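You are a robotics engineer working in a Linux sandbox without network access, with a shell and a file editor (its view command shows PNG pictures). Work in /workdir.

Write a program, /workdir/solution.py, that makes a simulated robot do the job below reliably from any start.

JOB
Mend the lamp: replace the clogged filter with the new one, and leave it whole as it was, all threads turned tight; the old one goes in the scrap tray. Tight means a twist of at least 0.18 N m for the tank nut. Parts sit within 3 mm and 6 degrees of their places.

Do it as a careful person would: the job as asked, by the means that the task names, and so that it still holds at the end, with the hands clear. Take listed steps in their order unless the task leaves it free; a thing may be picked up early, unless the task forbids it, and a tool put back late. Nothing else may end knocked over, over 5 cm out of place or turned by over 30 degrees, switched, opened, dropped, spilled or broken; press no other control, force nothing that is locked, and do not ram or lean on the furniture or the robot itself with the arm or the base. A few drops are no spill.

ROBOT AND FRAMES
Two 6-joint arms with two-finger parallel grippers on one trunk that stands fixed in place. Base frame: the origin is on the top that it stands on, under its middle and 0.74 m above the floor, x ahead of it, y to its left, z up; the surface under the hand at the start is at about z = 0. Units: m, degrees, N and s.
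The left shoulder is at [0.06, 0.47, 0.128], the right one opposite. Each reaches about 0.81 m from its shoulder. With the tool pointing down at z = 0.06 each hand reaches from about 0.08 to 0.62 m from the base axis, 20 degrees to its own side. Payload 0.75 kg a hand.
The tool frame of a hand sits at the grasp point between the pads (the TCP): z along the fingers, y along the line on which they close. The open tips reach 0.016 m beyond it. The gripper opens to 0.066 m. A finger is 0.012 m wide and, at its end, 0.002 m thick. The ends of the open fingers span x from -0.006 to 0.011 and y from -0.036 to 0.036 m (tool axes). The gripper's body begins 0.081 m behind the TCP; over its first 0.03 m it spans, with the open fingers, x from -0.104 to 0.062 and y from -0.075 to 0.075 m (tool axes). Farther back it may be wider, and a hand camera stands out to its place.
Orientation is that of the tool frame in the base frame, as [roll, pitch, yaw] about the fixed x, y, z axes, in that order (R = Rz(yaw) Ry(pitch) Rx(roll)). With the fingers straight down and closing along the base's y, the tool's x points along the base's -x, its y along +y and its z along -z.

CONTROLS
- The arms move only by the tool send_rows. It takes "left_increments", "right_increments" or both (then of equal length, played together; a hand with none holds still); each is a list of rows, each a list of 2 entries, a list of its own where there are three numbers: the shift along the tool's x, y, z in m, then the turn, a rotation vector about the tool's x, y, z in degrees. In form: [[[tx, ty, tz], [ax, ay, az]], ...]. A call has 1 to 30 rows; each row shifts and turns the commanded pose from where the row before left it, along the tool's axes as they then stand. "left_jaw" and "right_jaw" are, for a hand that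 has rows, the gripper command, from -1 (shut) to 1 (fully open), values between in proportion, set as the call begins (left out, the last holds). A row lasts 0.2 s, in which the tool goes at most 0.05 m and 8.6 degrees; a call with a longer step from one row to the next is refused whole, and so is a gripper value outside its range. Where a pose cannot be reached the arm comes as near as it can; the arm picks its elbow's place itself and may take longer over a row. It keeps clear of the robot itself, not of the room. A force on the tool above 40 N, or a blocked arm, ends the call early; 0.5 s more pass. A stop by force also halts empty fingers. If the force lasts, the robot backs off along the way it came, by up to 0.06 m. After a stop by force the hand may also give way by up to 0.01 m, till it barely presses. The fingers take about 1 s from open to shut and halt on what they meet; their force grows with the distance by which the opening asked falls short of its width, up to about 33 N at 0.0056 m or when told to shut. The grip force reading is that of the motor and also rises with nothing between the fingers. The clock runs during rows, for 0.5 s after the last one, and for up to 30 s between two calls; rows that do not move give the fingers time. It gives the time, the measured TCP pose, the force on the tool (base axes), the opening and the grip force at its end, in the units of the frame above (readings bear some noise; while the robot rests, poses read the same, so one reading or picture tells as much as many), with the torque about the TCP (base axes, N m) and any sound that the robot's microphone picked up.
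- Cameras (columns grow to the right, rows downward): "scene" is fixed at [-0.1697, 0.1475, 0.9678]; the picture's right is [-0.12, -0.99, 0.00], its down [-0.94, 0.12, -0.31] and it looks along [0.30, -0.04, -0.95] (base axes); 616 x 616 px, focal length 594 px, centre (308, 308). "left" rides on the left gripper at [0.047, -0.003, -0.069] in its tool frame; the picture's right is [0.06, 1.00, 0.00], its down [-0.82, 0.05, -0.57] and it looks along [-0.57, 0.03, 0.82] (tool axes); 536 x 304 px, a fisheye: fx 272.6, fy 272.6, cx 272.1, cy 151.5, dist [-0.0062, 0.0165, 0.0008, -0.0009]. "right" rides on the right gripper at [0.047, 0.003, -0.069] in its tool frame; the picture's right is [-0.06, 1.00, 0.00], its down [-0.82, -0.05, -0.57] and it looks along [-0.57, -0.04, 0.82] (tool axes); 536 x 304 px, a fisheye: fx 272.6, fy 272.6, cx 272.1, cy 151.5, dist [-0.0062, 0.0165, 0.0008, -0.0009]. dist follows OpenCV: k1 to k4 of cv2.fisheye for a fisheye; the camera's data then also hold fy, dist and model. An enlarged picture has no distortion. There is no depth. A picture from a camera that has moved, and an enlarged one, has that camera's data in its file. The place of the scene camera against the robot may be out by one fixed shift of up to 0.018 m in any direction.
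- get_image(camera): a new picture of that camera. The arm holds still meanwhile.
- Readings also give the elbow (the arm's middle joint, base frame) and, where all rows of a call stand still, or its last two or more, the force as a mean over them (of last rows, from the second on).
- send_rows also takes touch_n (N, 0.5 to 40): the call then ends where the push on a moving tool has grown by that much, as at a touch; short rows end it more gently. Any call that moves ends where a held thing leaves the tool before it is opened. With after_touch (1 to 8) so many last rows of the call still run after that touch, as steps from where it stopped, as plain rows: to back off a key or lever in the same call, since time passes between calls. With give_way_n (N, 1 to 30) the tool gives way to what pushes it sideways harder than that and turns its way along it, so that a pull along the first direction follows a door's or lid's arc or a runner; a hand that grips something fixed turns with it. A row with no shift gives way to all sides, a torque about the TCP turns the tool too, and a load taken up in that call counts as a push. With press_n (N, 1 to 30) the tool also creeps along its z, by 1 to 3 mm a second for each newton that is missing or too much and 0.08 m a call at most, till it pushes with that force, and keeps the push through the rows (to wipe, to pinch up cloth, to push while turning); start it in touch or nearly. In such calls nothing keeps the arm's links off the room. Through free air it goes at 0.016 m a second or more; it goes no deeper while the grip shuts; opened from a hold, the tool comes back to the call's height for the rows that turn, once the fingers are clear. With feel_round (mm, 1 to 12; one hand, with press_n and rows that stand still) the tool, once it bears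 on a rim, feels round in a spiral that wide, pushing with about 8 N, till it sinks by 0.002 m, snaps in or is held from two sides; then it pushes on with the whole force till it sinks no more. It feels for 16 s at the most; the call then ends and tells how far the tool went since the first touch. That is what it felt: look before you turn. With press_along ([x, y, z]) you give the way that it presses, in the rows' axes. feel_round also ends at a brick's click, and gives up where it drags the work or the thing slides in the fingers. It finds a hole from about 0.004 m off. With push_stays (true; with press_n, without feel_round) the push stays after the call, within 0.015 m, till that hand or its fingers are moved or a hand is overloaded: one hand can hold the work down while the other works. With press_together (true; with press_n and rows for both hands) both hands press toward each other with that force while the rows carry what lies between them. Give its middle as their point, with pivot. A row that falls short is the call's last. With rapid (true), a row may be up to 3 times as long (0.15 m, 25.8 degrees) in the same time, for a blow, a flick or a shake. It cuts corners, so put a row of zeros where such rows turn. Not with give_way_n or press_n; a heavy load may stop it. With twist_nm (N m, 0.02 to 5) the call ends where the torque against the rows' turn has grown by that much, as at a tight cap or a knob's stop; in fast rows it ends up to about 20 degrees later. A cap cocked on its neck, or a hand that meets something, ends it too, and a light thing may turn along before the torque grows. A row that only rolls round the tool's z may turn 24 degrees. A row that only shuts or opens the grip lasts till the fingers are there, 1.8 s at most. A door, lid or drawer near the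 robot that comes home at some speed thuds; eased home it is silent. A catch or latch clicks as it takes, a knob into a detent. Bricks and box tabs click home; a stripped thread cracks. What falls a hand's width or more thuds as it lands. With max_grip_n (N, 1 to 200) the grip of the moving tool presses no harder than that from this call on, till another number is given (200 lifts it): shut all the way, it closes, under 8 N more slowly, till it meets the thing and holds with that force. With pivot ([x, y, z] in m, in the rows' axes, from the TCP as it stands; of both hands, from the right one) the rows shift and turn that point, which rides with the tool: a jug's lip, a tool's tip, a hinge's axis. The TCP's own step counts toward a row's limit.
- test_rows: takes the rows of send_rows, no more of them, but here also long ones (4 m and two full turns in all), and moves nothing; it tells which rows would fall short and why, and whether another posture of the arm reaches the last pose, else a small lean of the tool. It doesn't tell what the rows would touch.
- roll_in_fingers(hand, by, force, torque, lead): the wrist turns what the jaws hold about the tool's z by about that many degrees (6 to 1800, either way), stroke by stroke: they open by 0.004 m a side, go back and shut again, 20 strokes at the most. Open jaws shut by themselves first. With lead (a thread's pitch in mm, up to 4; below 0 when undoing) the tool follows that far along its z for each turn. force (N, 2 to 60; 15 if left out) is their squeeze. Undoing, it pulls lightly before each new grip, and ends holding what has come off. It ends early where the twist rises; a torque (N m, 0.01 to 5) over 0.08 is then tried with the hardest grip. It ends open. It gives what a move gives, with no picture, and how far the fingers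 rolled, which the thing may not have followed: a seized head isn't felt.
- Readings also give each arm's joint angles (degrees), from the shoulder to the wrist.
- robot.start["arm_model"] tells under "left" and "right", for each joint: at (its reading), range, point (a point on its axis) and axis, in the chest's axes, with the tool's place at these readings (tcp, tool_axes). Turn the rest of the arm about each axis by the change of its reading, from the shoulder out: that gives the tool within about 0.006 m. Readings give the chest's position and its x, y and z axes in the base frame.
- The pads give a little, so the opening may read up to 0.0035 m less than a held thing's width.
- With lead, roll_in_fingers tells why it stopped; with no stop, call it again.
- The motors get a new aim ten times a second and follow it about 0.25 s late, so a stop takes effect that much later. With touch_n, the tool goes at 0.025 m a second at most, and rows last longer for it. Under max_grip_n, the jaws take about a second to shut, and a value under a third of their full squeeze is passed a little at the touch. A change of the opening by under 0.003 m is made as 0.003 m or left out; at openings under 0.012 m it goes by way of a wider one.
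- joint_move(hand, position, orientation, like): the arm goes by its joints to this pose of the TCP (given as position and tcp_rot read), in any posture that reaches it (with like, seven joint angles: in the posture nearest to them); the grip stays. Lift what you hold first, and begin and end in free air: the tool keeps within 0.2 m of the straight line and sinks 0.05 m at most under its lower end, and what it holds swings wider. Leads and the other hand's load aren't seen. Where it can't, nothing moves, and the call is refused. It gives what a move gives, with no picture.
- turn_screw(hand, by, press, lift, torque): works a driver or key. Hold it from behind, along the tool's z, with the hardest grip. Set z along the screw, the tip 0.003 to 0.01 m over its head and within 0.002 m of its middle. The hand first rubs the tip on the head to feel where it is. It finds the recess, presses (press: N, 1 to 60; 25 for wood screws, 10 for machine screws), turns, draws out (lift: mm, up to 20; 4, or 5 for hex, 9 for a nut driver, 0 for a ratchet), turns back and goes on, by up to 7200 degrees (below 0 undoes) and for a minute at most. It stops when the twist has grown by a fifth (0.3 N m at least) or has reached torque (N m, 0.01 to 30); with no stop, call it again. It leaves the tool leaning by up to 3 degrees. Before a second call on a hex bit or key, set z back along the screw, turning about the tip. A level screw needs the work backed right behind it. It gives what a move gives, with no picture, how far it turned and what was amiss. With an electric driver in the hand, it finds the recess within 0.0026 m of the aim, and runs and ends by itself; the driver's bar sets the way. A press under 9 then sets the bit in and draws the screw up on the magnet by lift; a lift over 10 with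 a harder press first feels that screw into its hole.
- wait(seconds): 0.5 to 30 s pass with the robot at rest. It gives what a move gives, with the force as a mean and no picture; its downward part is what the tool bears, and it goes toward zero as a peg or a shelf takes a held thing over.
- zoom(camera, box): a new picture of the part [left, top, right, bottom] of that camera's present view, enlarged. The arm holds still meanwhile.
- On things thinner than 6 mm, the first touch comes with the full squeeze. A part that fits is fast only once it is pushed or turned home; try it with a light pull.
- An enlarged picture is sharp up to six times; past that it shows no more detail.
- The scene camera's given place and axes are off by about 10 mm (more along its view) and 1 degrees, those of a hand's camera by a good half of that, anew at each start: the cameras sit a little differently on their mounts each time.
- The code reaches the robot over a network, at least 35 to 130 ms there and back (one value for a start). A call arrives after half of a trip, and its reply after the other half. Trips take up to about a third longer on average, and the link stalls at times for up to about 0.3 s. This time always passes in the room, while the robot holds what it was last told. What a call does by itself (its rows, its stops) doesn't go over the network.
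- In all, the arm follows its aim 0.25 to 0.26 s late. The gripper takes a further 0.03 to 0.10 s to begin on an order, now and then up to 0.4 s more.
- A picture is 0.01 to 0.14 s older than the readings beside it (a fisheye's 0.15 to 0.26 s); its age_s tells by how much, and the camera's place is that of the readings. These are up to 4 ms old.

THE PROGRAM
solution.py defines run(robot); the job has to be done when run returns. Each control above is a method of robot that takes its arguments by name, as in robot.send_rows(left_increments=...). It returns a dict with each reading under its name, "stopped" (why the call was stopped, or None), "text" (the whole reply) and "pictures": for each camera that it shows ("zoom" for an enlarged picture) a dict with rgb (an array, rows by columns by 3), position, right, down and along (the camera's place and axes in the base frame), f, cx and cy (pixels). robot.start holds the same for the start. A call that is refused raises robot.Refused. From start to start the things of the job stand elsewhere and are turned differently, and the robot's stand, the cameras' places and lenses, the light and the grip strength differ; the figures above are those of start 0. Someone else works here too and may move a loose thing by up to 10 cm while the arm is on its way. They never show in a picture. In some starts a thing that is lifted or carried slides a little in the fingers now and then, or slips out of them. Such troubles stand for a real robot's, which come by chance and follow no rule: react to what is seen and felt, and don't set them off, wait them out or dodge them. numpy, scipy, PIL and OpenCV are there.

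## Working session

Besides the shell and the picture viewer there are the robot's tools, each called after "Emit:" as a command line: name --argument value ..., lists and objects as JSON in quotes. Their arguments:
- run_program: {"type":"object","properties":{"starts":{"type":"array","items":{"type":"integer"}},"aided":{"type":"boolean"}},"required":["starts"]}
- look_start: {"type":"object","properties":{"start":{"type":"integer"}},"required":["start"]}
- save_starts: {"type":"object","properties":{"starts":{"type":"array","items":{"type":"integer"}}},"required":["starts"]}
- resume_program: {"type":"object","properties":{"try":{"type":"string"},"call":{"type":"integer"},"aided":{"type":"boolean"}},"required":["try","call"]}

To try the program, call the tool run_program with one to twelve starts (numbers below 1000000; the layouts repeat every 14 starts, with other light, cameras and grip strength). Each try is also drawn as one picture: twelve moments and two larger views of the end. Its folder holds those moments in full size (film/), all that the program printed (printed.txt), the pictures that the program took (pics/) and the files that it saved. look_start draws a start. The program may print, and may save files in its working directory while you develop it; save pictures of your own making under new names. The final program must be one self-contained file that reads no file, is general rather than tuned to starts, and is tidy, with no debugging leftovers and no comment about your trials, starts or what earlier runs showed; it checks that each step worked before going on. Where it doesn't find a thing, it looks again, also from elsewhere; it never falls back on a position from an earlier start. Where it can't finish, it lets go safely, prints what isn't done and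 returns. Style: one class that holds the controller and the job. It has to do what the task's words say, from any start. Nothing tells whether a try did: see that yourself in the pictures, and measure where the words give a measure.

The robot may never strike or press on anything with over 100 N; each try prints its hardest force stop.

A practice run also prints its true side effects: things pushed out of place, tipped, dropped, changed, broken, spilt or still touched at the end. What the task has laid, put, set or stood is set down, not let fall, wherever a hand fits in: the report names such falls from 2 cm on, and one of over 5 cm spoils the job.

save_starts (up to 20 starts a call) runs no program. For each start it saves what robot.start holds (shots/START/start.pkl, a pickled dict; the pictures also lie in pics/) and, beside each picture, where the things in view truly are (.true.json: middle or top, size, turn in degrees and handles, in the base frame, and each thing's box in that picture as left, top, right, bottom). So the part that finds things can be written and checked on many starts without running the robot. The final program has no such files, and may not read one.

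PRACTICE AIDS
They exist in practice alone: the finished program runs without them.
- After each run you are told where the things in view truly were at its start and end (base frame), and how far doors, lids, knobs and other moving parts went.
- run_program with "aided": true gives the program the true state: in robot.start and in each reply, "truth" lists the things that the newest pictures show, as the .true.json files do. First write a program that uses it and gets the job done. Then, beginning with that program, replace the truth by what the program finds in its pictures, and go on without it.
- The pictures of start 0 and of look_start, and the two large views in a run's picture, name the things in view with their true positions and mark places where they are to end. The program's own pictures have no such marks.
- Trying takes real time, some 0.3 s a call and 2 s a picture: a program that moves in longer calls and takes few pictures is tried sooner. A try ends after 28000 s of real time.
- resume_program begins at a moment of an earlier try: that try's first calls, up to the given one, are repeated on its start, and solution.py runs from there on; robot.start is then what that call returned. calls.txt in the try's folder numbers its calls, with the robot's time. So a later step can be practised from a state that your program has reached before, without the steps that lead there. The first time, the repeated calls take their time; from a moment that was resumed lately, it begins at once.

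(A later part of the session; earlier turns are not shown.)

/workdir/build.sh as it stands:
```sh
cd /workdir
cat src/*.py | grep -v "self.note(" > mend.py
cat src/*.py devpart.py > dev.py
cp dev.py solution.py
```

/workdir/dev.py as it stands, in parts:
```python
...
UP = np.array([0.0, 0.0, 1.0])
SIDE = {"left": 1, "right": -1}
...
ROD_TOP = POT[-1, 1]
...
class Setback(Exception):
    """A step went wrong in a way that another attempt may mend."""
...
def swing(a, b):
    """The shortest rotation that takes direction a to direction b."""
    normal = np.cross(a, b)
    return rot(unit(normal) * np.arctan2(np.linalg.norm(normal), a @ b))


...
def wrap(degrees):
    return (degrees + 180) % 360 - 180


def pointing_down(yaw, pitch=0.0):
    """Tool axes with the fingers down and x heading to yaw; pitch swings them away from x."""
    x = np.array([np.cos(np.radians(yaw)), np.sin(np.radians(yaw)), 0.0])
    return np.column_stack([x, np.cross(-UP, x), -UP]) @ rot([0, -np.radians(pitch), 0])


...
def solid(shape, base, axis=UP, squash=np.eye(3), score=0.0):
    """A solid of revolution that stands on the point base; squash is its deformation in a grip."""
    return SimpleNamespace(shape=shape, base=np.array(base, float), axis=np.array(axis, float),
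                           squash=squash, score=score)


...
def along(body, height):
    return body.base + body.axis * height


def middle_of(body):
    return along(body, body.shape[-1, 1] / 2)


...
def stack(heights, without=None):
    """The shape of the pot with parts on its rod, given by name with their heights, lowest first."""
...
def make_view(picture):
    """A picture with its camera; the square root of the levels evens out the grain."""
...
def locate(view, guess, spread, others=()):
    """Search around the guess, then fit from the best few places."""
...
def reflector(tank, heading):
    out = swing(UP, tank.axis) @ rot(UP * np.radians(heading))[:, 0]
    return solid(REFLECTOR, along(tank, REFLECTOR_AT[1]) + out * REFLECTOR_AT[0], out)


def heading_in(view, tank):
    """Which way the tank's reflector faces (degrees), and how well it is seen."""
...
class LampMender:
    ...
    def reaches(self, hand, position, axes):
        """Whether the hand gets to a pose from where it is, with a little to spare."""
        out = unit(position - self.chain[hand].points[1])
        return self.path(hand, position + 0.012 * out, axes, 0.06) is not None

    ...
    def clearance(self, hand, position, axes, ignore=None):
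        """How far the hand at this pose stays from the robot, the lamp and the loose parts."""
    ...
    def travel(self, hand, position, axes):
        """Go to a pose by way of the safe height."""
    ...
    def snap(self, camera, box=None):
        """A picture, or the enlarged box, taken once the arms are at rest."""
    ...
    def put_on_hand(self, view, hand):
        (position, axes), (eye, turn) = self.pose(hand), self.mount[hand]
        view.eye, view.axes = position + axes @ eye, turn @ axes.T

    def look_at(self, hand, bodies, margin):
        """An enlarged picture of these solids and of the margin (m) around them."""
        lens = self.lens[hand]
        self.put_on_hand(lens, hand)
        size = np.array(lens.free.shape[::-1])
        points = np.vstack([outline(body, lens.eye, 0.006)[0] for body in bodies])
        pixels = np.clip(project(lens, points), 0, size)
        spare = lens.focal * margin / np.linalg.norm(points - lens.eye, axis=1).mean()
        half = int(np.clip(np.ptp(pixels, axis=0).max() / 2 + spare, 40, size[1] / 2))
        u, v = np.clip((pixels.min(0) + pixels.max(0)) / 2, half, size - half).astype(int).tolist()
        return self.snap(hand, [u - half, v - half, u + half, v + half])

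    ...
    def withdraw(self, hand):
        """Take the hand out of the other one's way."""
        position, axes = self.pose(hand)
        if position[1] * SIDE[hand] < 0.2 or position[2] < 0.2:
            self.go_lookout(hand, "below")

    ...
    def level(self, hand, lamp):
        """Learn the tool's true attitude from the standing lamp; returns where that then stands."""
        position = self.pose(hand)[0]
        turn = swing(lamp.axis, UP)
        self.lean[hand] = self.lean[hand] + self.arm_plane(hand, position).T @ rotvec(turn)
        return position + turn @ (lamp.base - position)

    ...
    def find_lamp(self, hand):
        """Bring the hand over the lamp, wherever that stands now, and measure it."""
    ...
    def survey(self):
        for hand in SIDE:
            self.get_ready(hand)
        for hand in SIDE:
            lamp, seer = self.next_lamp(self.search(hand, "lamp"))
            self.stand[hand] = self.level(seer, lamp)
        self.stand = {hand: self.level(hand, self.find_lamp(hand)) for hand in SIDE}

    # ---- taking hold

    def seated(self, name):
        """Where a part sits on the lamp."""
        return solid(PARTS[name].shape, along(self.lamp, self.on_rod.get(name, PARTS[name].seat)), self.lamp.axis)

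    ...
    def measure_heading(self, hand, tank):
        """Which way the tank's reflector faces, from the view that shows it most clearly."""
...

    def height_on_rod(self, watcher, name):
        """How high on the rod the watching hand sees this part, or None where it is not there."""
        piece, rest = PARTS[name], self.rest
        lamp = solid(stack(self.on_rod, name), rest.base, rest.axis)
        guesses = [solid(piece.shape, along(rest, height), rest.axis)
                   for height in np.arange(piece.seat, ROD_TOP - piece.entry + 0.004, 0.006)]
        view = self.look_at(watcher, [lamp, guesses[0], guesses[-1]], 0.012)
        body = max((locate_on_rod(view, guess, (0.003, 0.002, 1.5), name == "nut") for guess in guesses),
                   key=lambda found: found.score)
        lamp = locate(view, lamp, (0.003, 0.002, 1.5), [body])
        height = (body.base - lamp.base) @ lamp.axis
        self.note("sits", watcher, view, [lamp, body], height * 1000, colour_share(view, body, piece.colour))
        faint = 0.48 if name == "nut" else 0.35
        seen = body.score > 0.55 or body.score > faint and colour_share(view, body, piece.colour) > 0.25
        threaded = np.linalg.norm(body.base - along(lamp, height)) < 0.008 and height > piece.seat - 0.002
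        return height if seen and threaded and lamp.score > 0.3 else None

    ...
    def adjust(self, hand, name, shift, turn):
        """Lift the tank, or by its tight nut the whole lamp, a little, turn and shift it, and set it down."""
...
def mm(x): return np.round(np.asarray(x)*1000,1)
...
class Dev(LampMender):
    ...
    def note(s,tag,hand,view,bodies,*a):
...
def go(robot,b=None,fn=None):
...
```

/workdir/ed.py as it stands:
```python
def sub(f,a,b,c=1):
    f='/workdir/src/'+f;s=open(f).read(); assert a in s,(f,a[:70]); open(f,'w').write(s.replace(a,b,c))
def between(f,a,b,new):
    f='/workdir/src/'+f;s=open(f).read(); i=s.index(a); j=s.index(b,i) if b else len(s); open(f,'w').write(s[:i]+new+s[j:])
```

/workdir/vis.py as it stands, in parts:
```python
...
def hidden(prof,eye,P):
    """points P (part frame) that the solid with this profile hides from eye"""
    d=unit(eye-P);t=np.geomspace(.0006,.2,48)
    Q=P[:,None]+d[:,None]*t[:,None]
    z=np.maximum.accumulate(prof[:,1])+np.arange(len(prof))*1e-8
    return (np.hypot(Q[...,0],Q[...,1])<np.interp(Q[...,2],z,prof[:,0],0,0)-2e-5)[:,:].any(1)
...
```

View /workdir/m_scene.png

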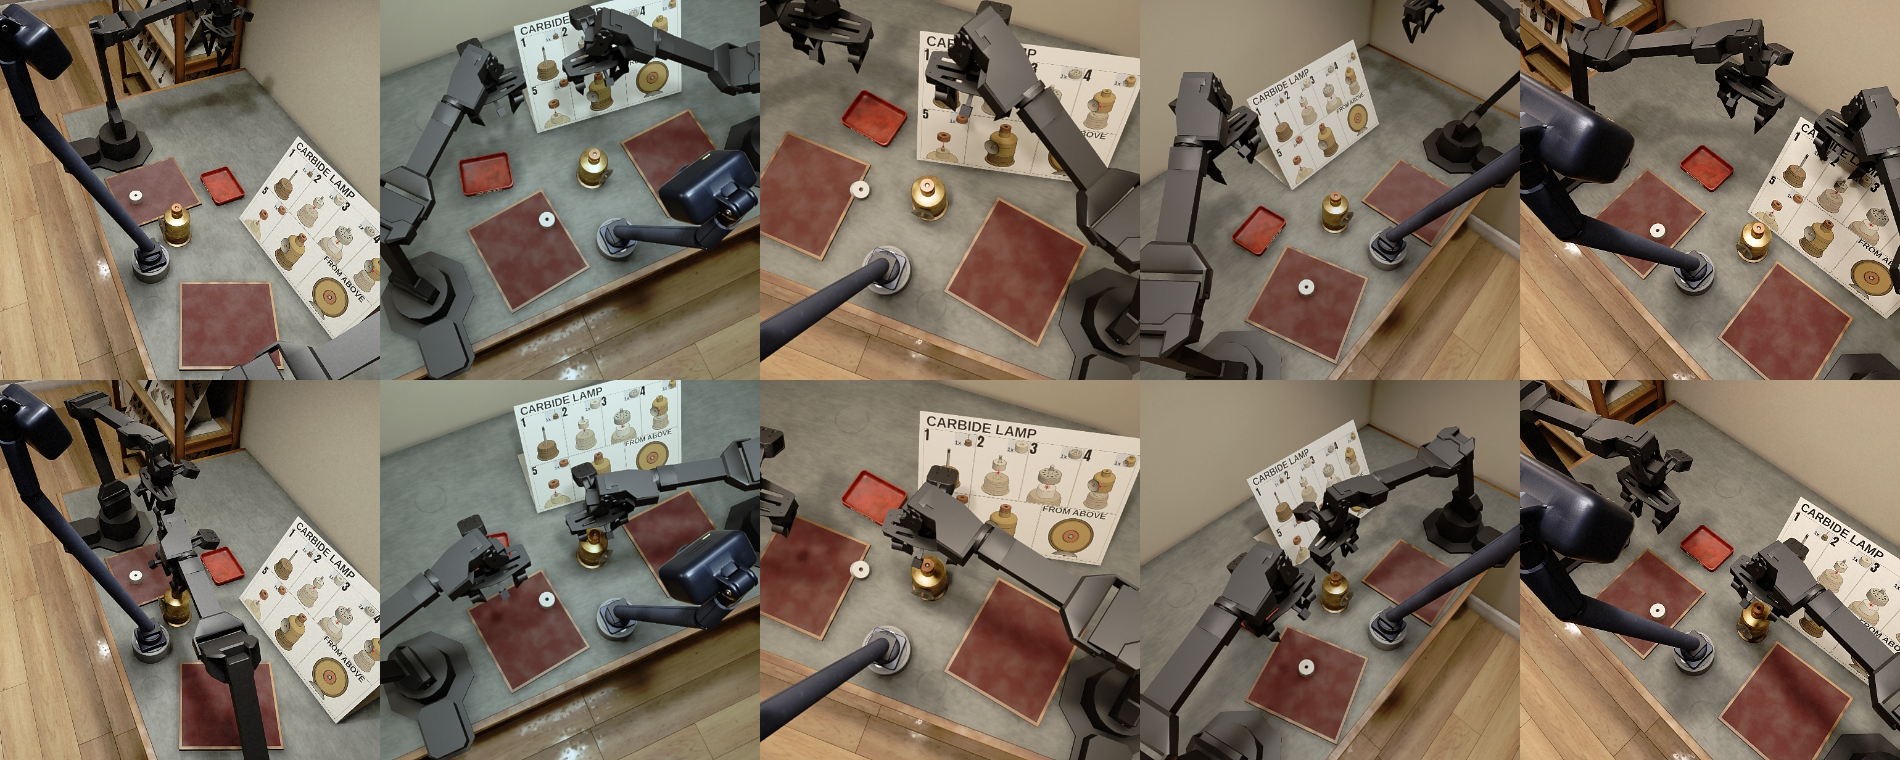

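```bash
cd /workdir && sed -n 655,690p mend.py; sed -n 414,432p mend.py; grep -n "def look_at\|def survey\|def measure_heading\|def align\|def adjust" src/*.py; sed -n 92,140p src/g_steps.py; cat ed.py
```

```text
class LampMender:
    """The controller of both arms and the job that they do."""

    def __init__(self, robot):
        self.robot = robot
        self.state = dict(robot.start)
        chest = np.array(self.state["chest position"])
        self.chain = {hand: arm_chain(self.state["arm_model"][hand], chest) for hand in SIDE}
        self.lean = {hand: np.zeros(3) for hand in SIDE}  # the error in the tool's attitude as it is read
        self.command = {hand: self.joints(hand) for hand in SIDE}
        self.settled = True
        self.lens, self.mount = {}, {}
        for hand in SIDE:
            view = self.lens[hand] = make_view(self.state["pictures"][hand])
            position, axes = self.pose(hand)
            self.mount[hand] = (view.eye - position) @ axes, view.axes @ axes
        self.lamp = None  # as it was last seen from above
        self.rest = None  # the same, as the watching hand sees it
        self.stand = {hand: np.zeros(3) for hand in SIDE}  # its place, as each arm reads it
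        self.as_found = {}  # its place and heading before the nut and the tank came off
        self.on_rod = {name: PARTS[name].seat for name in ("old filter", "cup", "tank", "nut")}
        self.held = {hand: None for hand in SIDE}
        self.loose = {}  # the parts on the table
        self.let_go = {}  # the parts that have left the fingers and have not been seen since
        self.spots = {}  # where a hand can stand its part in a setback
        self.turned = dict.fromkeys(PARTS, 0.0)  # how far the hands have turned each part
        self.rims = []  # the edges of boards and tray near the part that is to be taken
        self.balked = []  # the closing directions of the grips that have just failed
        self.misfit = self.doubt = None  # of the held part against the rod, with its covariance
        self.drag = [0.05]  # the twists that it took to turn the loose nut

    # ---- readings and motion

    def call(self, control, **arguments):
        reply = getattr(self.robot, control)(**arguments)
        self.state.update(reply)

def locate(view, guess, spread, others=()):
    """Search around the guess, then fit from the best few places."""
    middle = along(guess, guess.shape[:, 1].mean())
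    pixel = np.linalg.norm(middle - view.eye) / view.focal
    span = 2 * spread[0]
    step = max(span / 16, 2 * pixel)
    grid = np.arange(-np.ceil(span / step), np.ceil(span / step) + 1) * step
    depths = np.arange(-2, 3) * spread[1] * 0.8 if spread[1] > 0.003 else [0]
    shifts = np.array([(x, y, z) for z in depths for x in grid for y in grid])
    shifts = shifts @ swing(UP, unit(view.eye - middle)).T
    agreement = match(view, *outline(guess, view.eye, 0.002, others), shifts,
                      round(max(1.0, 0.5 * step / pixel), 1))
    fits = []
    for _ in range(3):
        shift = shifts[np.argmax(agreement)]
        fits.append(fit(view, moved(guess, guess.base + shift), spread, others))
        agreement[np.linalg.norm(shifts - shift, axis=1) < 2.5 * step] = -1
    return max(fits, key=lambda body: body.score)
src/d_ctl.py:293:    def look_at(self, hand, bodies, margin):
src/e_job.py:164:    def survey(self):
src/f_hold.py:397:    def measure_heading(self, hand, tank):
src/g_steps.py:91:    def adjust(self, hand, name, shift, turn):
src/g_steps.py:120:    def align(self, name):
        """Lift the tank, or by its tight nut the whole lamp, a little, turn and shift it, and set it down."""
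        watcher, turn = OTHER[hand], np.clip(turn, -50, 50)
        self.start_watch(watcher, self.bearings(watcher)[-1])
        body = self.rest if name == "nut" else solid(TANK, along(self.rest, PARTS[name].seat), self.rest.axis)
        goal, beyond = body.base + shift, body.shape[-1, 1] + 0.005
        self.grasp(hand, name, self.reach_for(hand, name, self.seated(name), self.lamp_yaw(hand, name) - turn / 2))
        (position, axes), pivot, spin = self.pose(hand), self.in_hand(hand).base, rot(UP * np.radians(turn))
        self.move(hand, position + 0.006 * UP, axes, 0.003)
        self.move(hand, pivot + spin @ (position - pivot) + 0.006 * UP, spin @ axes)
        for attempt in range(14):
            body = locate(self.look_at(watcher, [body], 0.02), body, (0.005, 0.005, 2))
            if body.score < 0.25:
                raise Setback("the lamp is not to be seen from the side")
            error, (position, axes) = goal - body.base, self.pose(hand)
            lifted = error[2] < -0.0008
            self.note("adjust", hand, None, [], body.score, error * 1000, np.degrees(body.axis - self.rest.axis)[:2])
            if np.linalg.norm(error[:2]) > (0.0006 if lifted else 0.001) and attempt < 11:
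                step, righting = error + 0.004 * UP, swing(body.axis, self.rest.axis)
                base = position + beyond * axes[:, 2]
                self.nudge(hand, base + step + righting @ (position - base), righting @ axes, 0.0025, beyond)
                body = moved(body, body.base + step, self.rest.axis)
            elif lifted:
                self.sink(hand, 0.001 - error[2])
            else:
                break
        self.release(hand)
        self.rise_clear(hand)

    def align(self, name):
        """Bring the tank, or by its nut the whole lamp, to where it was before that part came off."""
        for _ in range(6):
            found = self.as_found.get(name)
            if found:
                self.find_lamp(found.hand)
            if name not in self.as_found:
                return
            shift = (found.base - self.stand[found.hand]) * (name == "nut")
            turn = wrap(found.heading - self.measure_heading(found.hand, self.seated("tank")))
            self.note("align", found.hand, None, [], shift * 1000, turn)
            if np.linalg.norm(shift) < 0.0015 and abs(turn) < 2.5:
                return
            self.adjust(found.hand, name, shift, turn)
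        if np.linalg.norm(shift) > 0.01 or abs(turn) > 5:
            raise Setback("the lamp does not stay as it is put")

    def screw_on(self, name):
        hand = self.choose_hand(name, self.stand)
        if name in self.on_rod:
            self.find_lamp(hand)
def sub(f,a,b,c=1):
    f='/workdir/src/'+f;s=open(f).read(); assert a in s,(f,a[:70]); open(f,'w').write(s.replace(a,b,c))
def between(f,a,b,new):
    f='/workdir/src/'+f;s=open(f).read(); i=s.index(a); j=s.index(b,i) if b else len(s); open(f,'w').write(s[:i]+new+s[j:])
```

```bash
cd /workdir && cp -r src src_v6 && python3 - <<'E'
from ed import *
sub('d_ctl.py','''        self.lens, self.mount = {}, {}
''','''        self.lens, self.mount = {"scene": make_view(self.state["pictures"]["scene"])}, {}
''')
sub('d_ctl.py','''        self.as_found = {}  # its place''','''        self.home = None  # its first place, as the fixed camera shows it
        self.as_found = {}  # its place''')
sub('d_ctl.py','''    def look_at(self, hand, bodies, margin):
        """An enlarged picture of these solids and of the margin (m) around them."""
        lens = self.lens[hand]
        self.put_on_hand(lens, hand)
''','''    def look_at(self, camera, bodies, margin):
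        """An enlarged picture of these solids and of the margin (m) around them."""
        lens = self.lens[camera]
        if camera in SIDE:
            self.put_on_hand(lens, camera)
''')
sub('d_ctl.py','''        return self.snap(hand, [u - half, v - half, u + half, v + half])''','''        return self.snap(camera, [u - half, v - half, u + half, v + half])''')
sub('e_job.py','''    def survey(self):
''','''    def place_in_scene(self):
        """Where the fixed camera shows the lamp's middle, or None where it is hidden."""
        for hand in SIDE:
            self.withdraw(hand)
        lamp = solid(stack(self.on_rod), self.lamp.base)
        view = self.look_at("scene", [lamp], 0.05)
        lamp = locate(view, locate(view, lamp, (0.022, 0.015, 1)), (0.003, 0.01, 1))
        self.note("scene", "scene", view, [lamp])
        ray = middle_of(lamp) - view.eye
        return view.eye + ray * (ROD_TOP / 2 - view.eye[2]) / ray[2] if lamp.score > 0.35 else None

    def survey(self):
''')
sub('e_job.py','''        self.stand = {hand: self.level(hand, self.find_lamp(hand)) for hand in SIDE}
''','''        self.stand = {hand: self.level(hand, self.find_lamp(hand)) for hand in SIDE}
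        self.home = self.place_in_scene()
''')
between('f_hold.py','    def measure_heading','    def height_on_rod','''    def measure_heading(self, hand, tank):
        """Which way the tank's reflector faces, from the view that shows it most clearly.  A view
        counts less where the hand cannot get right over the tank, as it may cut the reflector off."""
        sightings = []
        for yaw in (180, 180 - 60 * SIDE[hand], 180 + 60 * SIDE[hand]):
            axes = pointing_down(yaw)
            pose = along(tank, 0.15) + 0.022 * axes[:, 0], axes
            right_over = self.reaches(hand, *pose) and self.clearance(hand, *pose, "lamp") > -0.01
            if right_over:
                self.travel(hand, *pose)
            view = self.look_at(hand, [tank], 0.02)
            tank = locate(view, tank, (0.003, 0.003, 2))
            heading, score = heading_in(view, tank)
            self.note("heading", hand, view, [tank, reflector(tank, heading)], yaw, right_over, heading, score)
            sightings.append((score if right_over else 0.6 * score, heading))
            if sightings[-1][0] > 0.25:
                break
        return max(sightings)[1]

''')
sub('g_steps.py','''                step, righting = error + 0.004 * UP, swing(body.axis, self.rest.axis)
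                base = position + beyond * axes[:, 2]
''','''                dip = body.shape[0, 0] * np.linalg.norm(body.axis - self.rest.axis)
                step, righting = error + (0.004 + dip) * UP, swing(body.axis, self.rest.axis)
                base = position + beyond * axes[:, 2]
''')
between('g_steps.py','    def align(self','    def screw_on','''    def way_back(self, name):
        """The shift and turn that bring the tank, or by its nut the whole lamp, to where it was
        before that part came off.  The fixed camera tells the shift more exactly than the arms."""
        found = self.as_found[name]
        place = self.place_in_scene() if name == "nut" and self.home is not None else None
        self.find_lamp(found.hand)
        shift = (found.base - self.stand[found.hand]) * (name == "nut")
        self.note("by hand", found.hand, None, [], shift * 1000)
        if place is not None and np.linalg.norm(self.home - place - shift) < 0.008:
            shift = self.home - place
        return shift, wrap(found.heading - self.measure_heading(found.hand, self.seated("tank")))

    def align(self, name):
        """Adjust the tank or the whole lamp until it is as it was found, unless it has a new place."""
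        for tries_left in reversed(range(7)):
            shift, turn = self.way_back(name) if name in self.as_found else (0, 0)
            self.note("align", "right", None, [], shift * 1000, turn)
            excess = max(np.linalg.norm(shift) / 0.0015, abs(turn) / 2.5)
            if name not in self.as_found or excess < (1 if tries_left else 2):
                return
            if tries_left:
                self.adjust(self.as_found[name].hand, name, shift, turn)
        raise Setback("the lamp does not stay as it is put")

''')
E
sh build.sh; python3 lint.py
sed 's/if sightings\[-1\]\[0\] > 0.25:/if sightings[-1][0] > 9:/' dev.py > solution.py; cat >> solution.py <<'E'

def run(robot):
    b=Dev(robot)
    def f():
        b.survey()
        for h in SIDE:
            b.find_lamp(h);b.measure_heading(h,b.seated('tank'))
            p=b.place_in_scene();print('PLACE',None if p is None or b.home is None else mm(p-b.home))
    go(robot,b,f)
E
```

```text
undefined set()
undefined attrs set()
unused set()
long []
```

Emit:
run_program --starts '[209,210,211,213,214,216,217,218,207,206,191,195]' --aided true

```text
start 209: the program ran to its end; ended at 88 s after 67 calls; force stops 0; side effects: none; picture: runs/066_start209/film.png
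truly, at the start (base frame, m): carbide pot middle [0.103, 0.067, 0.064], turned -92.0 degrees; filter middle [0.036, 0.231, 0.021], turned -128.0 degrees; water tank middle [0.098, 0.067, 0.079], turned -92.0 degrees; tank nut middle [0.103, 0.067, 0.125], turned -92.0 degrees; scrap tray top [0.301, 0.179, 0.004], turned -90.0 degrees; scrap tray middle [0.301, 0.179, 0.011], turned -90.0 degrees; carbide lamp leaflet middle [0.408, -0.151, 0.133], turned -85.0 degrees; carbide lamp parts board middle [0.119, -0.222, 0.005], turned -113.0 degrees
truly, at the end (base frame, m): carbide pot middle [0.103, 0.067, 0.064], turned -92.0 degrees; filter middle [0.036, 0.231, 0.021], turned -128.0 degrees; water tank middle [0.098, 0.067, 0.079], turned -92.0 degrees; tank nut middle [0.103, 0.067, 0.125], turned -92.0 degrees; scrap tray top [0.301, 0.179, 0.004], turned -90.0 degrees; carbide lamp parts board middle [0.119, -0.222, 0.005], turned -113.0 degrees; carbide lamp parts board middle [0.093, 0.249, 0.005], turned -88.0 degrees; scrap tray middle [0.301, 0.179, 0.011], turned -90.0 degrees; carbide lamp leaflet middle [0.408, -0.151, 0.133], turned -85.0 degrees

start 210: the program ran to its end; ended at 95 s after 74 calls; force stops 0; side effects: none; picture: runs/066_start210/film.png
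truly, at the start (base frame, m): carbide pot middle [0.166, -0.025, 0.064], turned -160.0 degrees; filter middle [0.009, 0.206, 0.021], turned -47.0 degrees; water tank middle [0.164, -0.02, 0.079], turned -160.0 degrees; tank nut middle [0.166, -0.025, 0.125], turned -160.0 degrees; scrap tray top [0.317, 0.166, 0.004], turned -103.0 degrees; carbide lamp leaflet middle [0.424, -0.16, 0.133], turned -83.0 degrees; scrap tray middle [0.317, 0.166, 0.011], turned -103.0 degrees; carbide lamp parts board middle [0.076, 0.23, 0.005], turned -83.0 degrees; carbide lamp parts board middle [0.134, -0.235, 0.005], turned -99.0 degrees
truly, at the end (base frame, m): carbide pot middle [0.166, -0.025, 0.064], turned -160.0 degrees; filter middle [0.009, 0.206, 0.021], turned -47.0 degrees; water tank middle [0.164, -0.02, 0.079], turned -160.0 degrees; tank nut middle [0.166, -0.025, 0.125], turned -160.0 degrees; scrap tray top [0.317, 0.166, 0.004], turned -103.0 degrees; carbide lamp parts board middle [0.134, -0.235, 0.005], turned -99.0 degrees; carbide lamp parts board middle [0.076, 0.23, 0.005], turned -83.0 degrees; scrap tray middle [0.317, 0.166, 0.011], turned -103.0 degrees; carbide lamp leaflet middle [0.424, -0.16, 0.133], turned -83.0 degrees

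start 211: the program ran to its end; ended at 86 s after 70 calls; force stops 0; side effects: none; picture: runs/066_start211/film.png
truly, at the start (base frame, m): carbide pot middle [0.172, -0.031, 0.064], turned -85.0 degrees; filter middle [0.145, 0.126, 0.019], turned -49.0 degrees; water tank middle [0.166, -0.031, 0.079], turned -85.0 degrees; tank nut middle [0.172, -0.031, 0.125], turned -85.0 degrees; scrap tray top [0.321, 0.165, 0.004], turned -101.0 degrees; carbide lamp leaflet middle [0.394, -0.153, 0.133], turned -79.0 degrees; scrap tray middle [0.321, 0.165, 0.011], turned -101.0 degrees; carbide lamp parts board middle [0.099, 0.245, 0.005], turned -93.0 degrees; carbide lamp parts board middle [0.098, -0.254, 0.005], turned -101.0 degrees
truly, at the end (base frame, m): carbide pot middle [0.172, -0.031, 0.064], turned -85.0 degrees; filter middle [0.145, 0.126, 0.019], turned -49.0 degrees; water tank middle [0.166, -0.031, 0.079], turned -85.0 degrees; tank nut middle [0.172, -0.031, 0.125], turned -85.0 degrees; scrap tray top [0.321, 0.165, 0.004], turned -101.0 degrees; carbide lamp parts board middle [0.098, -0.254, 0.005], turned -101.0 degrees; carbide lamp parts board middle [0.099, 0.245, 0.005], turned -93.0 degrees; carbide lamp leaflet middle [0.394, -0.153, 0.133], turned -79.0 degrees; scrap tray middle [0.321, 0.165, 0.011], turned -101.0 degrees

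start 213: the program ran to its end; ended at 92 s after 70 calls; force stops 0; side effects: none; picture: runs/066_start213/film.png
truly, at the start (base frame, m): carbide pot middle [0.136, 0.006, 0.064], turned -82.0 degrees; filter middle [0.092, 0.194, 0.021], turned -60.0 degrees; water tank middle [0.131, 0.005, 0.079], turned -82.0 degrees; tank nut middle [0.136, 0.006, 0.125], turned -82.0 degrees; scrap tray top [0.319, 0.258, 0.004], turned -82.0 degrees; carbide lamp leaflet middle [0.425, -0.09, 0.133], turned -83.0 degrees; scrap tray middle [0.319, 0.258, 0.011], turned -82.0 degrees; carbide lamp parts board middle [0.095, -0.187, 0.005], turned -85.0 degrees; carbide lamp parts board middle [0.101, 0.226, 0.005], turned -98.0 degrees
truly, at the end (base frame, m): carbide pot middle [0.136, 0.006, 0.064], turned -82.0 degrees; filter middle [0.092, 0.194, 0.021], turned -60.0 degrees; water tank middle [0.131, 0.005, 0.079], turned -82.0 degrees; tank nut middle [0.136, 0.006, 0.125], turned -82.0 degrees; scrap tray top [0.319, 0.258, 0.004], turned -82.0 degrees; carbide lamp parts board middle [0.101, 0.226, 0.005], turned -98.0 degrees; carbide lamp parts board middle [0.095, -0.187, 0.005], turned -85.0 degrees; scrap tray middle [0.319, 0.258, 0.011], turned -82.0 degrees; carbide lamp leaflet middle [0.425, -0.09, 0.133], turned -83.0 degrees

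start 214: the program ran to its end; ended at 97 s after 72 calls; force stops 0; side effects: none; picture: runs/066_start214/film.png
truly, at the start (base frame, m): carbide pot middle [0.169, 0.006, 0.064], turned -22.0 degrees; filter middle [0.053, 0.131, 0.018], turned 35.0 degrees; water tank middle [0.167, 0.001, 0.079], turned -22.0 degrees; tank nut middle [0.169, 0.006, 0.125], turned -22.0 degrees; scrap tray top [0.32, 0.18, 0.004], turned -104.0 degrees; carbide lamp leaflet middle [0.369, -0.144, 0.133], turned -93.0 degrees; scrap tray middle [0.32, 0.18, 0.011], turned -104.0 degrees; carbide lamp parts board middle [0.085, 0.25, 0.005], turned -90.0 degrees; carbide lamp parts board middle [0.092, -0.25, 0.005], turned -91.0 degrees
truly, at the end (base frame, m): carbide pot middle [0.169, 0.006, 0.064], turned -22.0 degrees; filter middle [0.053, 0.131, 0.018], turned 35.0 degrees; water tank middle [0.167, 0.001, 0.079], turned -22.0 degrees; tank nut middle [0.169, 0.006, 0.125], turned -22.0 degrees; scrap tray top [0.32, 0.18, 0.004], turned -104.0 degrees; carbide lamp parts board middle [0.092, -0.25, 0.005], turned -91.0 degrees; carbide lamp parts board middle [0.085, 0.25, 0.005], turned -90.0 degrees; carbide lamp leaflet middle [0.369, -0.144, 0.133], turned -93.0 degrees; scrap tray middle [0.32, 0.18, 0.011], turned -104.0 degrees

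start 216: the program ran to its end; ended at 77 s after 64 calls; force stops 0; side effects: none; picture: runs/066_start216/film.png
truly, at the start (base frame, m): carbide pot middle [0.199, -0.015, 0.064], turned -84.0 degrees; filter middle [0.079, 0.167, 0.021], turned 167.0 degrees; water tank middle [0.194, -0.016, 0.079], turned -84.0 degrees; tank nut middle [0.199, -0.015, 0.125], turned -84.0 degrees; scrap tray top [0.285, 0.246, 0.004], turned -96.0 degrees; carbide lamp leaflet middle [0.404, -0.136, 0.133], turned -97.0 degrees; scrap tray middle [0.285, 0.246, 0.011], turned -96.0 degrees; carbide lamp parts board middle [0.064, 0.215, 0.005], turned -100.0 degrees; carbide lamp parts board middle [0.1, -0.213, 0.005], turned -102.0 degrees
truly, at the end (base frame, m): carbide pot middle [0.199, -0.015, 0.064], turned -84.0 degrees; filter middle [0.079, 0.167, 0.021], turned 167.0 degrees; water tank middle [0.194, -0.016, 0.079], turned -84.0 degrees; tank nut middle [0.199, -0.015, 0.125], turned -84.0 degrees; scrap tray top [0.285, 0.246, 0.004], turned -96.0 degrees; carbide lamp parts board middle [0.1, -0.213, 0.005], turned -102.0 degrees; carbide lamp parts board middle [0.064, 0.215, 0.005], turned -100.0 degrees; scrap tray middle [0.285, 0.246, 0.011], turned -96.0 degrees; carbide lamp leaflet middle [0.404, -0.136, 0.133], turned -97.0 degrees

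start 217: the program ran to its end; ended at 88 s after 70 calls; force stops 0; side effects: none; picture: runs/066_start217/film.png
truly, at the start (base frame, m): carbide pot middle [0.189, -0.047, 0.064], turned -95.0 degrees; filter middle [0.038, 0.173, 0.021], turned -8.0 degrees; water tank middle [0.183, -0.047, 0.079], turned -95.0 degrees; tank nut middle [0.189, -0.047, 0.125], turned -95.0 degrees; scrap tray top [0.314, 0.174, 0.004], turned -81.0 degrees; scrap tray middle [0.314, 0.174, 0.011], turned -81.0 degrees; carbide lamp leaflet middle [0.437, -0.142, 0.133], turned -85.0 degrees; carbide lamp parts board middle [0.136, -0.229, 0.005], turned -85.0 degrees; carbide lamp parts board middle [0.065, 0.231, 0.005], turned -110.0 degrees
truly, at the end (base frame, m): carbide pot middle [0.189, -0.047, 0.064], turned -95.0 degrees; filter middle [0.038, 0.173, 0.021], turned -8.0 degrees; water tank middle [0.183, -0.047, 0.079], turned -95.0 degrees; tank nut middle [0.189, -0.047, 0.125], turned -95.0 degrees; scrap tray top [0.314, 0.174, 0.004], turned -81.0 degrees; carbide lamp parts board middle [0.136, -0.229, 0.005], turned -85.0 degrees; carbide lamp parts board middle [0.065, 0.231, 0.005], turned -110.0 degrees; scrap tray middle [0.314, 0.174, 0.011], turned -81.0 degrees; carbide lamp leaflet middle [0.437, -0.142, 0.133], turned -85.0 degrees

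start 218: the program ran to its end; ended at 74 s after 64 calls; force stops 0; side effects: none; picture: runs/066_start218/film.png
truly, at the start (base frame, m): carbide pot middle [0.199, 0.018, 0.064], turned -25.0 degrees; filter middle [0.028, 0.198, 0.021], turned 174.0 degrees; water tank middle [0.197, 0.013, 0.079], turned -25.0 degrees; tank nut middle [0.199, 0.018, 0.125], turned -25.0 degrees; scrap tray top [0.293, 0.214, 0.004], turned -88.0 degrees; carbide lamp leaflet middle [0.433, -0.138, 0.133], turned -83.0 degrees; scrap tray middle [0.293, 0.214, 0.011], turned -88.0 degrees; carbide lamp parts board middle [0.131, -0.243, 0.005], turned -100.0 degrees; carbide lamp parts board middle [0.069, 0.243, 0.005], turned -100.0 degrees
truly, at the end (base frame, m): carbide pot middle [0.199, 0.018, 0.064], turned -25.0 degrees; filter middle [0.028, 0.198, 0.021], turned 174.0 degrees; water tank middle [0.197, 0.013, 0.079], turned -25.0 degrees; tank nut middle [0.199, 0.018, 0.125], turned -25.0 degrees; scrap tray top [0.293, 0.214, 0.004], turned -88.0 degrees; carbide lamp parts board middle [0.131, -0.243, 0.005], turned -100.0 degrees; carbide lamp parts board middle [0.069, 0.243, 0.005], turned -100.0 degrees; scrap tray middle [0.293, 0.214, 0.011], turned -88.0 degrees; carbide lamp leaflet middle [0.433, -0.138, 0.133], turned -83.0 degrees

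start 207: the program ran to its end; ended at 87 s after 70 calls; force stops 0; side effects: none; picture: runs/066_start207/film.png
truly, at the start (base frame, m): carbide pot middle [0.115, -0.058, 0.064], turned -102.0 degrees; filter middle [0.148, 0.139, 0.021], turned -145.0 degrees; water tank middle [0.11, -0.057, 0.079], turned -102.0 degrees; tank nut middle [0.115, -0.058, 0.125], turned -102.0 degrees; scrap tray top [0.349, 0.203, 0.004], turned -119.0 degrees; carbide lamp leaflet middle [0.488, -0.143, 0.133], turned -83.0 degrees; scrap tray middle [0.349, 0.203, 0.011], turned -119.0 degrees; carbide lamp parts board middle [0.196, -0.254, 0.005], turned -98.0 degrees; carbide lamp parts board middle [0.107, 0.21, 0.005], turned -89.0 degrees
truly, at the end (base frame, m): carbide pot middle [0.115, -0.058, 0.064], turned -102.0 degrees; filter middle [0.148, 0.139, 0.021], turned -145.0 degrees; water tank middle [0.11, -0.057, 0.079], turned -102.0 degrees; tank nut middle [0.115, -0.058, 0.125], turned -102.0 degrees; scrap tray top [0.349, 0.203, 0.004], turned -119.0 degrees; carbide lamp parts board middle [0.107, 0.21, 0.005], turned -89.0 degrees; carbide lamp parts board middle [0.196, -0.254, 0.005], turned -98.0 degrees; scrap tray middle [0.349, 0.203, 0.011], turned -119.0 degrees; carbide lamp leaflet middle [0.488, -0.143, 0.133], turned -83.0 degrees

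start 206: the program ran to its end; ended at 90 s after 70 calls; force stops 0; side effects: none; picture: runs/066_start206/film.png
truly, at the start (base frame, m): carbide pot middle [0.175, 0.055, 0.064], turned -62.0 degrees; filter middle [0.004, 0.246, 0.021], turned 142.0 degrees; water tank middle [0.17, 0.053, 0.079], turned -62.0 degrees; tank nut middle [0.175, 0.055, 0.125], turned -62.0 degrees; scrap tray top [0.298, 0.208, 0.004], turned -99.0 degrees; scrap tray middle [0.298, 0.208, 0.011], turned -99.0 degrees; carbide lamp parts board middle [0.072, 0.247, 0.005], turned -89.0 degrees; carbide lamp leaflet middle [0.389, -0.145, 0.133], turned -81.0 degrees
truly, at the end (base frame, m): carbide pot middle [0.175, 0.055, 0.064], turned -62.0 degrees; filter middle [0.004, 0.246, 0.021], turned 142.0 degrees; water tank middle [0.17, 0.053, 0.079], turned -62.0 degrees; tank nut middle [0.175, 0.055, 0.125], turned -62.0 degrees; scrap tray top [0.298, 0.208, 0.004], turned -99.0 degrees; carbide lamp parts board middle [0.072, 0.247, 0.005], turned -89.0 degrees; carbide lamp parts board middle [0.073, -0.208, 0.005], turned -110.0 degrees; scrap tray middle [0.298, 0.208, 0.011], turned -99.0 degrees; carbide lamp leaflet middle [0.389, -0.145, 0.133], turned -81.0 degrees

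start 191: the program ran to its end; ended at 94 s after 72 calls; force stops 0; side effects: none; picture: runs/066_start191/film.png
truly, at the start (base frame, m): carbide pot middle [0.133, -0.014, 0.064], turned -68.0 degrees; filter middle [0.105, 0.133, 0.021], turned 114.0 degrees; water tank middle [0.128, -0.016, 0.079], turned -68.0 degrees; tank nut middle [0.133, -0.014, 0.125], turned -68.0 degrees; scrap tray top [0.314, 0.204, 0.004], turned -109.0 degrees; carbide lamp leaflet middle [0.418, -0.173, 0.133], turned -86.0 degrees; scrap tray middle [0.314, 0.204, 0.011], turned -109.0 degrees; carbide lamp parts board middle [0.146, -0.23, 0.005], turned -99.0 degrees; carbide lamp parts board middle [0.088, 0.2, 0.005], turned -78.0 degrees
truly, at the end (base frame, m): carbide pot middle [0.133, -0.014, 0.064], turned -68.0 degrees; filter middle [0.105, 0.133, 0.021], turned 114.0 degrees; water tank middle [0.128, -0.016, 0.079], turned -68.0 degrees; tank nut middle [0.133, -0.014, 0.125], turned -68.0 degrees; scrap tray top [0.314, 0.204, 0.004], turned -109.0 degrees; carbide lamp parts board middle [0.146, -0.23, 0.005], turned -99.0 degrees; carbide lamp parts board middle [0.088, 0.2, 0.005], turned -78.0 degrees; scrap tray middle [0.314, 0.204, 0.011], turned -109.0 degrees; carbide lamp leaflet middle [0.418, -0.173, 0.133], turned -86.0 degrees

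start 195: the program ran to its end; ended at 86 s after 67 calls; force stops 0; side effects: none; picture: runs/066_start195/film.png
truly, at the start (base frame, m): carbide pot middle [0.103, 0.067, 0.064], turned -92.0 degrees; filter middle [0.036, 0.231, 0.021], turned -128.0 degrees; water tank middle [0.098, 0.067, 0.079], turned -92.0 degrees; tank nut middle [0.103, 0.067, 0.125], turned -92.0 degrees; scrap tray top [0.301, 0.179, 0.004], turned -90.0 degrees; scrap tray middle [0.301, 0.179, 0.011], turned -90.0 degrees; carbide lamp parts board middle [0.093, 0.249, 0.005], turned -88.0 degrees; carbide lamp leaflet middle [0.408, -0.151, 0.133], turned -85.0 degrees; carbide lamp parts board middle [0.119, -0.222, 0.005], turned -113.0 degrees
truly, at the end (base frame, m): carbide pot middle [0.103, 0.067, 0.064], turned -92.0 degrees; filter middle [0.036, 0.231, 0.021], turned -128.0 degrees; water tank middle [0.098, 0.067, 0.079], turned -92.0 degrees; tank nut middle [0.103, 0.067, 0.125], turned -92.0 degrees; scrap tray top [0.301, 0.179, 0.004], turned -90.0 degrees; carbide lamp parts board middle [0.119, -0.222, 0.005], turned -113.0 degrees; carbide lamp parts board middle [0.093, 0.249, 0.005], turned -88.0 degrees; scrap tray middle [0.301, 0.179, 0.011], turned -90.0 degrees; carbide lamp leaflet middle [0.408, -0.151, 0.133], turned -85.0 degrees
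```

```bash
cd /workdir && cp mend_v6.py solution.py; for d in runs/066_*; do echo "${d:14} H $(awk '$3=="heading"{printf "%s%d%s %.1f/%.2f  ", $4,$(NF-3),($(NF-2)>0?"+":"-"),$(NF-1),$NF}' $d/log.txt)"; echo "    S $(awk '$3=="scene"{printf "%s ", $6} /PLACE/{printf "%s ", $0}' $d/log.txt)"; done; python3 - <<'E'
import glob,cv2,numpy as np
ims=[cv2.resize(cv2.imread(sorted(glob.glob(d+'/n*_scene.jpg'))[0]),(310,310),interpolation=cv2.INTER_AREA) for d in sorted(glob.glob('/workdir/runs/066_*'))]
cv2.imwrite('/workdir/m_scene.png',np.vstack([np.hstack(ims[k:k+4]) for k in (0,4,8)]))
E
```

```text
191 H l180+ 205.3/0.40  l120+ 205.6/0.79  l240+ 204.4/0.70  r180+ 202.8/0.38  r240+ 202.0/0.71  r120+ 201.9/0.58  
    S 0.49 0.49 PLACE [0. 0. 0.] 0.49 PLACE [ 0. -0.  0.] 
195 H l180+ 174.6/0.37  l120+ 174.2/0.97  l240+ 174.3/0.55  r180- 178.7/0.39  r240+ 177.9/0.75  r120- 177.8/0.74  
    S 0.53 0.53 PLACE [ 0. -0.  0.] 0.53 PLACE [0. 0. 0.] 
206 H l180+ 205.2/0.30  l120+ 205.7/0.72  l240+ 204.5/0.59  r180- 209.5/0.19  r240+ 208.4/0.69  r120- 208.4/0.67  
    S 0.50 0.50 PLACE [0. 0. 0.] 0.49 PLACE [-0.  0.  0.] 
207 H l180+ 168.0/0.69  l120+ 168.9/0.56  l240- 168.8/0.57  r180+ 163.3/0.72  r240+ 164.0/0.76  r120+ 164.2/0.77  
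    S 0.55 0.56 PLACE [-0.  0.  0.] 0.56 PLACE [-0.   0.1  0. ] 
209 H l180+ 174.4/0.53  l120+ 174.5/0.57  l240+ 174.3/0.65  r180- 178.2/0.44  r240+ 178.0/0.68  r120- 178.0/0.68  
    S 0.57 0.57 PLACE [0.1 0.1 0. ] 0.57 PLACE [ 0. -0.  0.] 
210 H l180+ 107.9/0.64  l120+ 106.9/0.48  l240+ 107.4/0.37  r180+ 110.9/0.53  r240+ 110.2/0.64  r120+ 110.5/0.32  
    S 0.49 0.49 PLACE [0. 0. 0.] 0.49 PLACE [ 0. -0.  0.] 
211 H l180+ 182.4/0.37  l120+ 182.6/0.57  l240- 182.7/0.58  r180+ 181.7/0.42  r240+ 179.9/0.64  r120+ 180.8/0.41  
    S 0.50 0.50 PLACE [-0.  0.  0.] 0.49 PLACE [-0.  0.  0.] 
213 H l180+ 187.3/0.50  l120+ 187.0/0.60  l240+ 185.7/0.58  r180+ 191.4/0.50  r240+ 191.6/0.89  r120+ 191.0/0.56  
    S 0.53 0.52 PLACE [-0. -0.  0.] 0.52 PLACE [ 0. -0.  0.] 
214 H l180+ 245.1/0.45  l120+ 244.2/0.52  l240+ 245.1/0.40  r180+ 248.3/0.39  r240+ 247.9/0.45  r120+ 247.9/0.43  
    S 0.49 0.50 PLACE [-0.  0.  0.] 0.50 PLACE [-0. -0.  0.] 
216 H l180+ 183.1/0.45  l120- 183.1/0.44  l240- 183.0/0.45  r180+ 185.3/0.31  r240- 185.1/0.30  r120- 184.7/0.30  
    S 0.56 0.56 PLACE [-0.  0.  0.] 0.56 PLACE [-0.  0.  0.] 
217 H l180+ 177.7/0.54  l120+ 177.9/0.65  l240- 177.9/0.60  r180+ 175.9/0.43  r240+ 175.5/0.67  r120+ 176.1/0.53  
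    S 0.58 0.58 PLACE [ 0. -0.  0.] 0.58 PLACE [0. 0. 0.] 
218 H l180+ 246.9/0.46  l120- 246.9/0.46  l240- 247.0/0.47  r180+ 243.2/0.48  r240- 243.3/0.50  r120- 243.2/0.51  
    S 0.49 0.49 PLACE [0. 0. 0.] 0.48 PLACE [ 0. -0.  0.] 
```

View /workdir/m_scene.png

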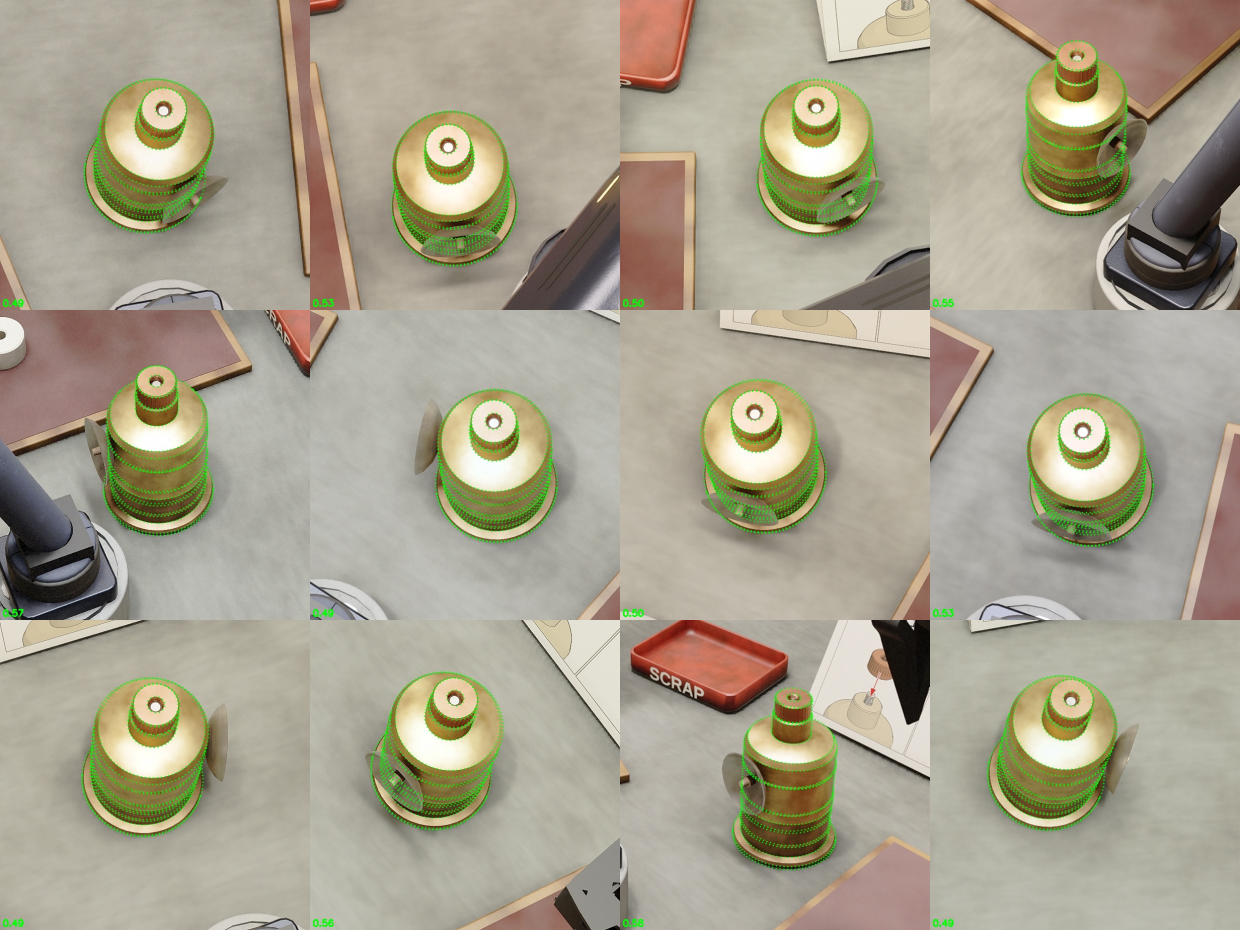

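```bash
cd /workdir && python3 - <<'E'
from ed import *
sub('f_hold.py','if sightings[-1][0] > 0.25:','if sightings[-1][0] > 0.33:')
E
sh build.sh; python3 lint.py; cp mend.py mend_v7.py; cp dev.py dev_v7.py; cp mend.py solution.py; python3 -c "import solution"; diff mend_v6.py solution.py | grep -c '^>' ; grep -n "note\|truth\|open(\|pickle" solution.py
```

```text
undefined set()
undefined attrs set()
unused set()
long []
47
```

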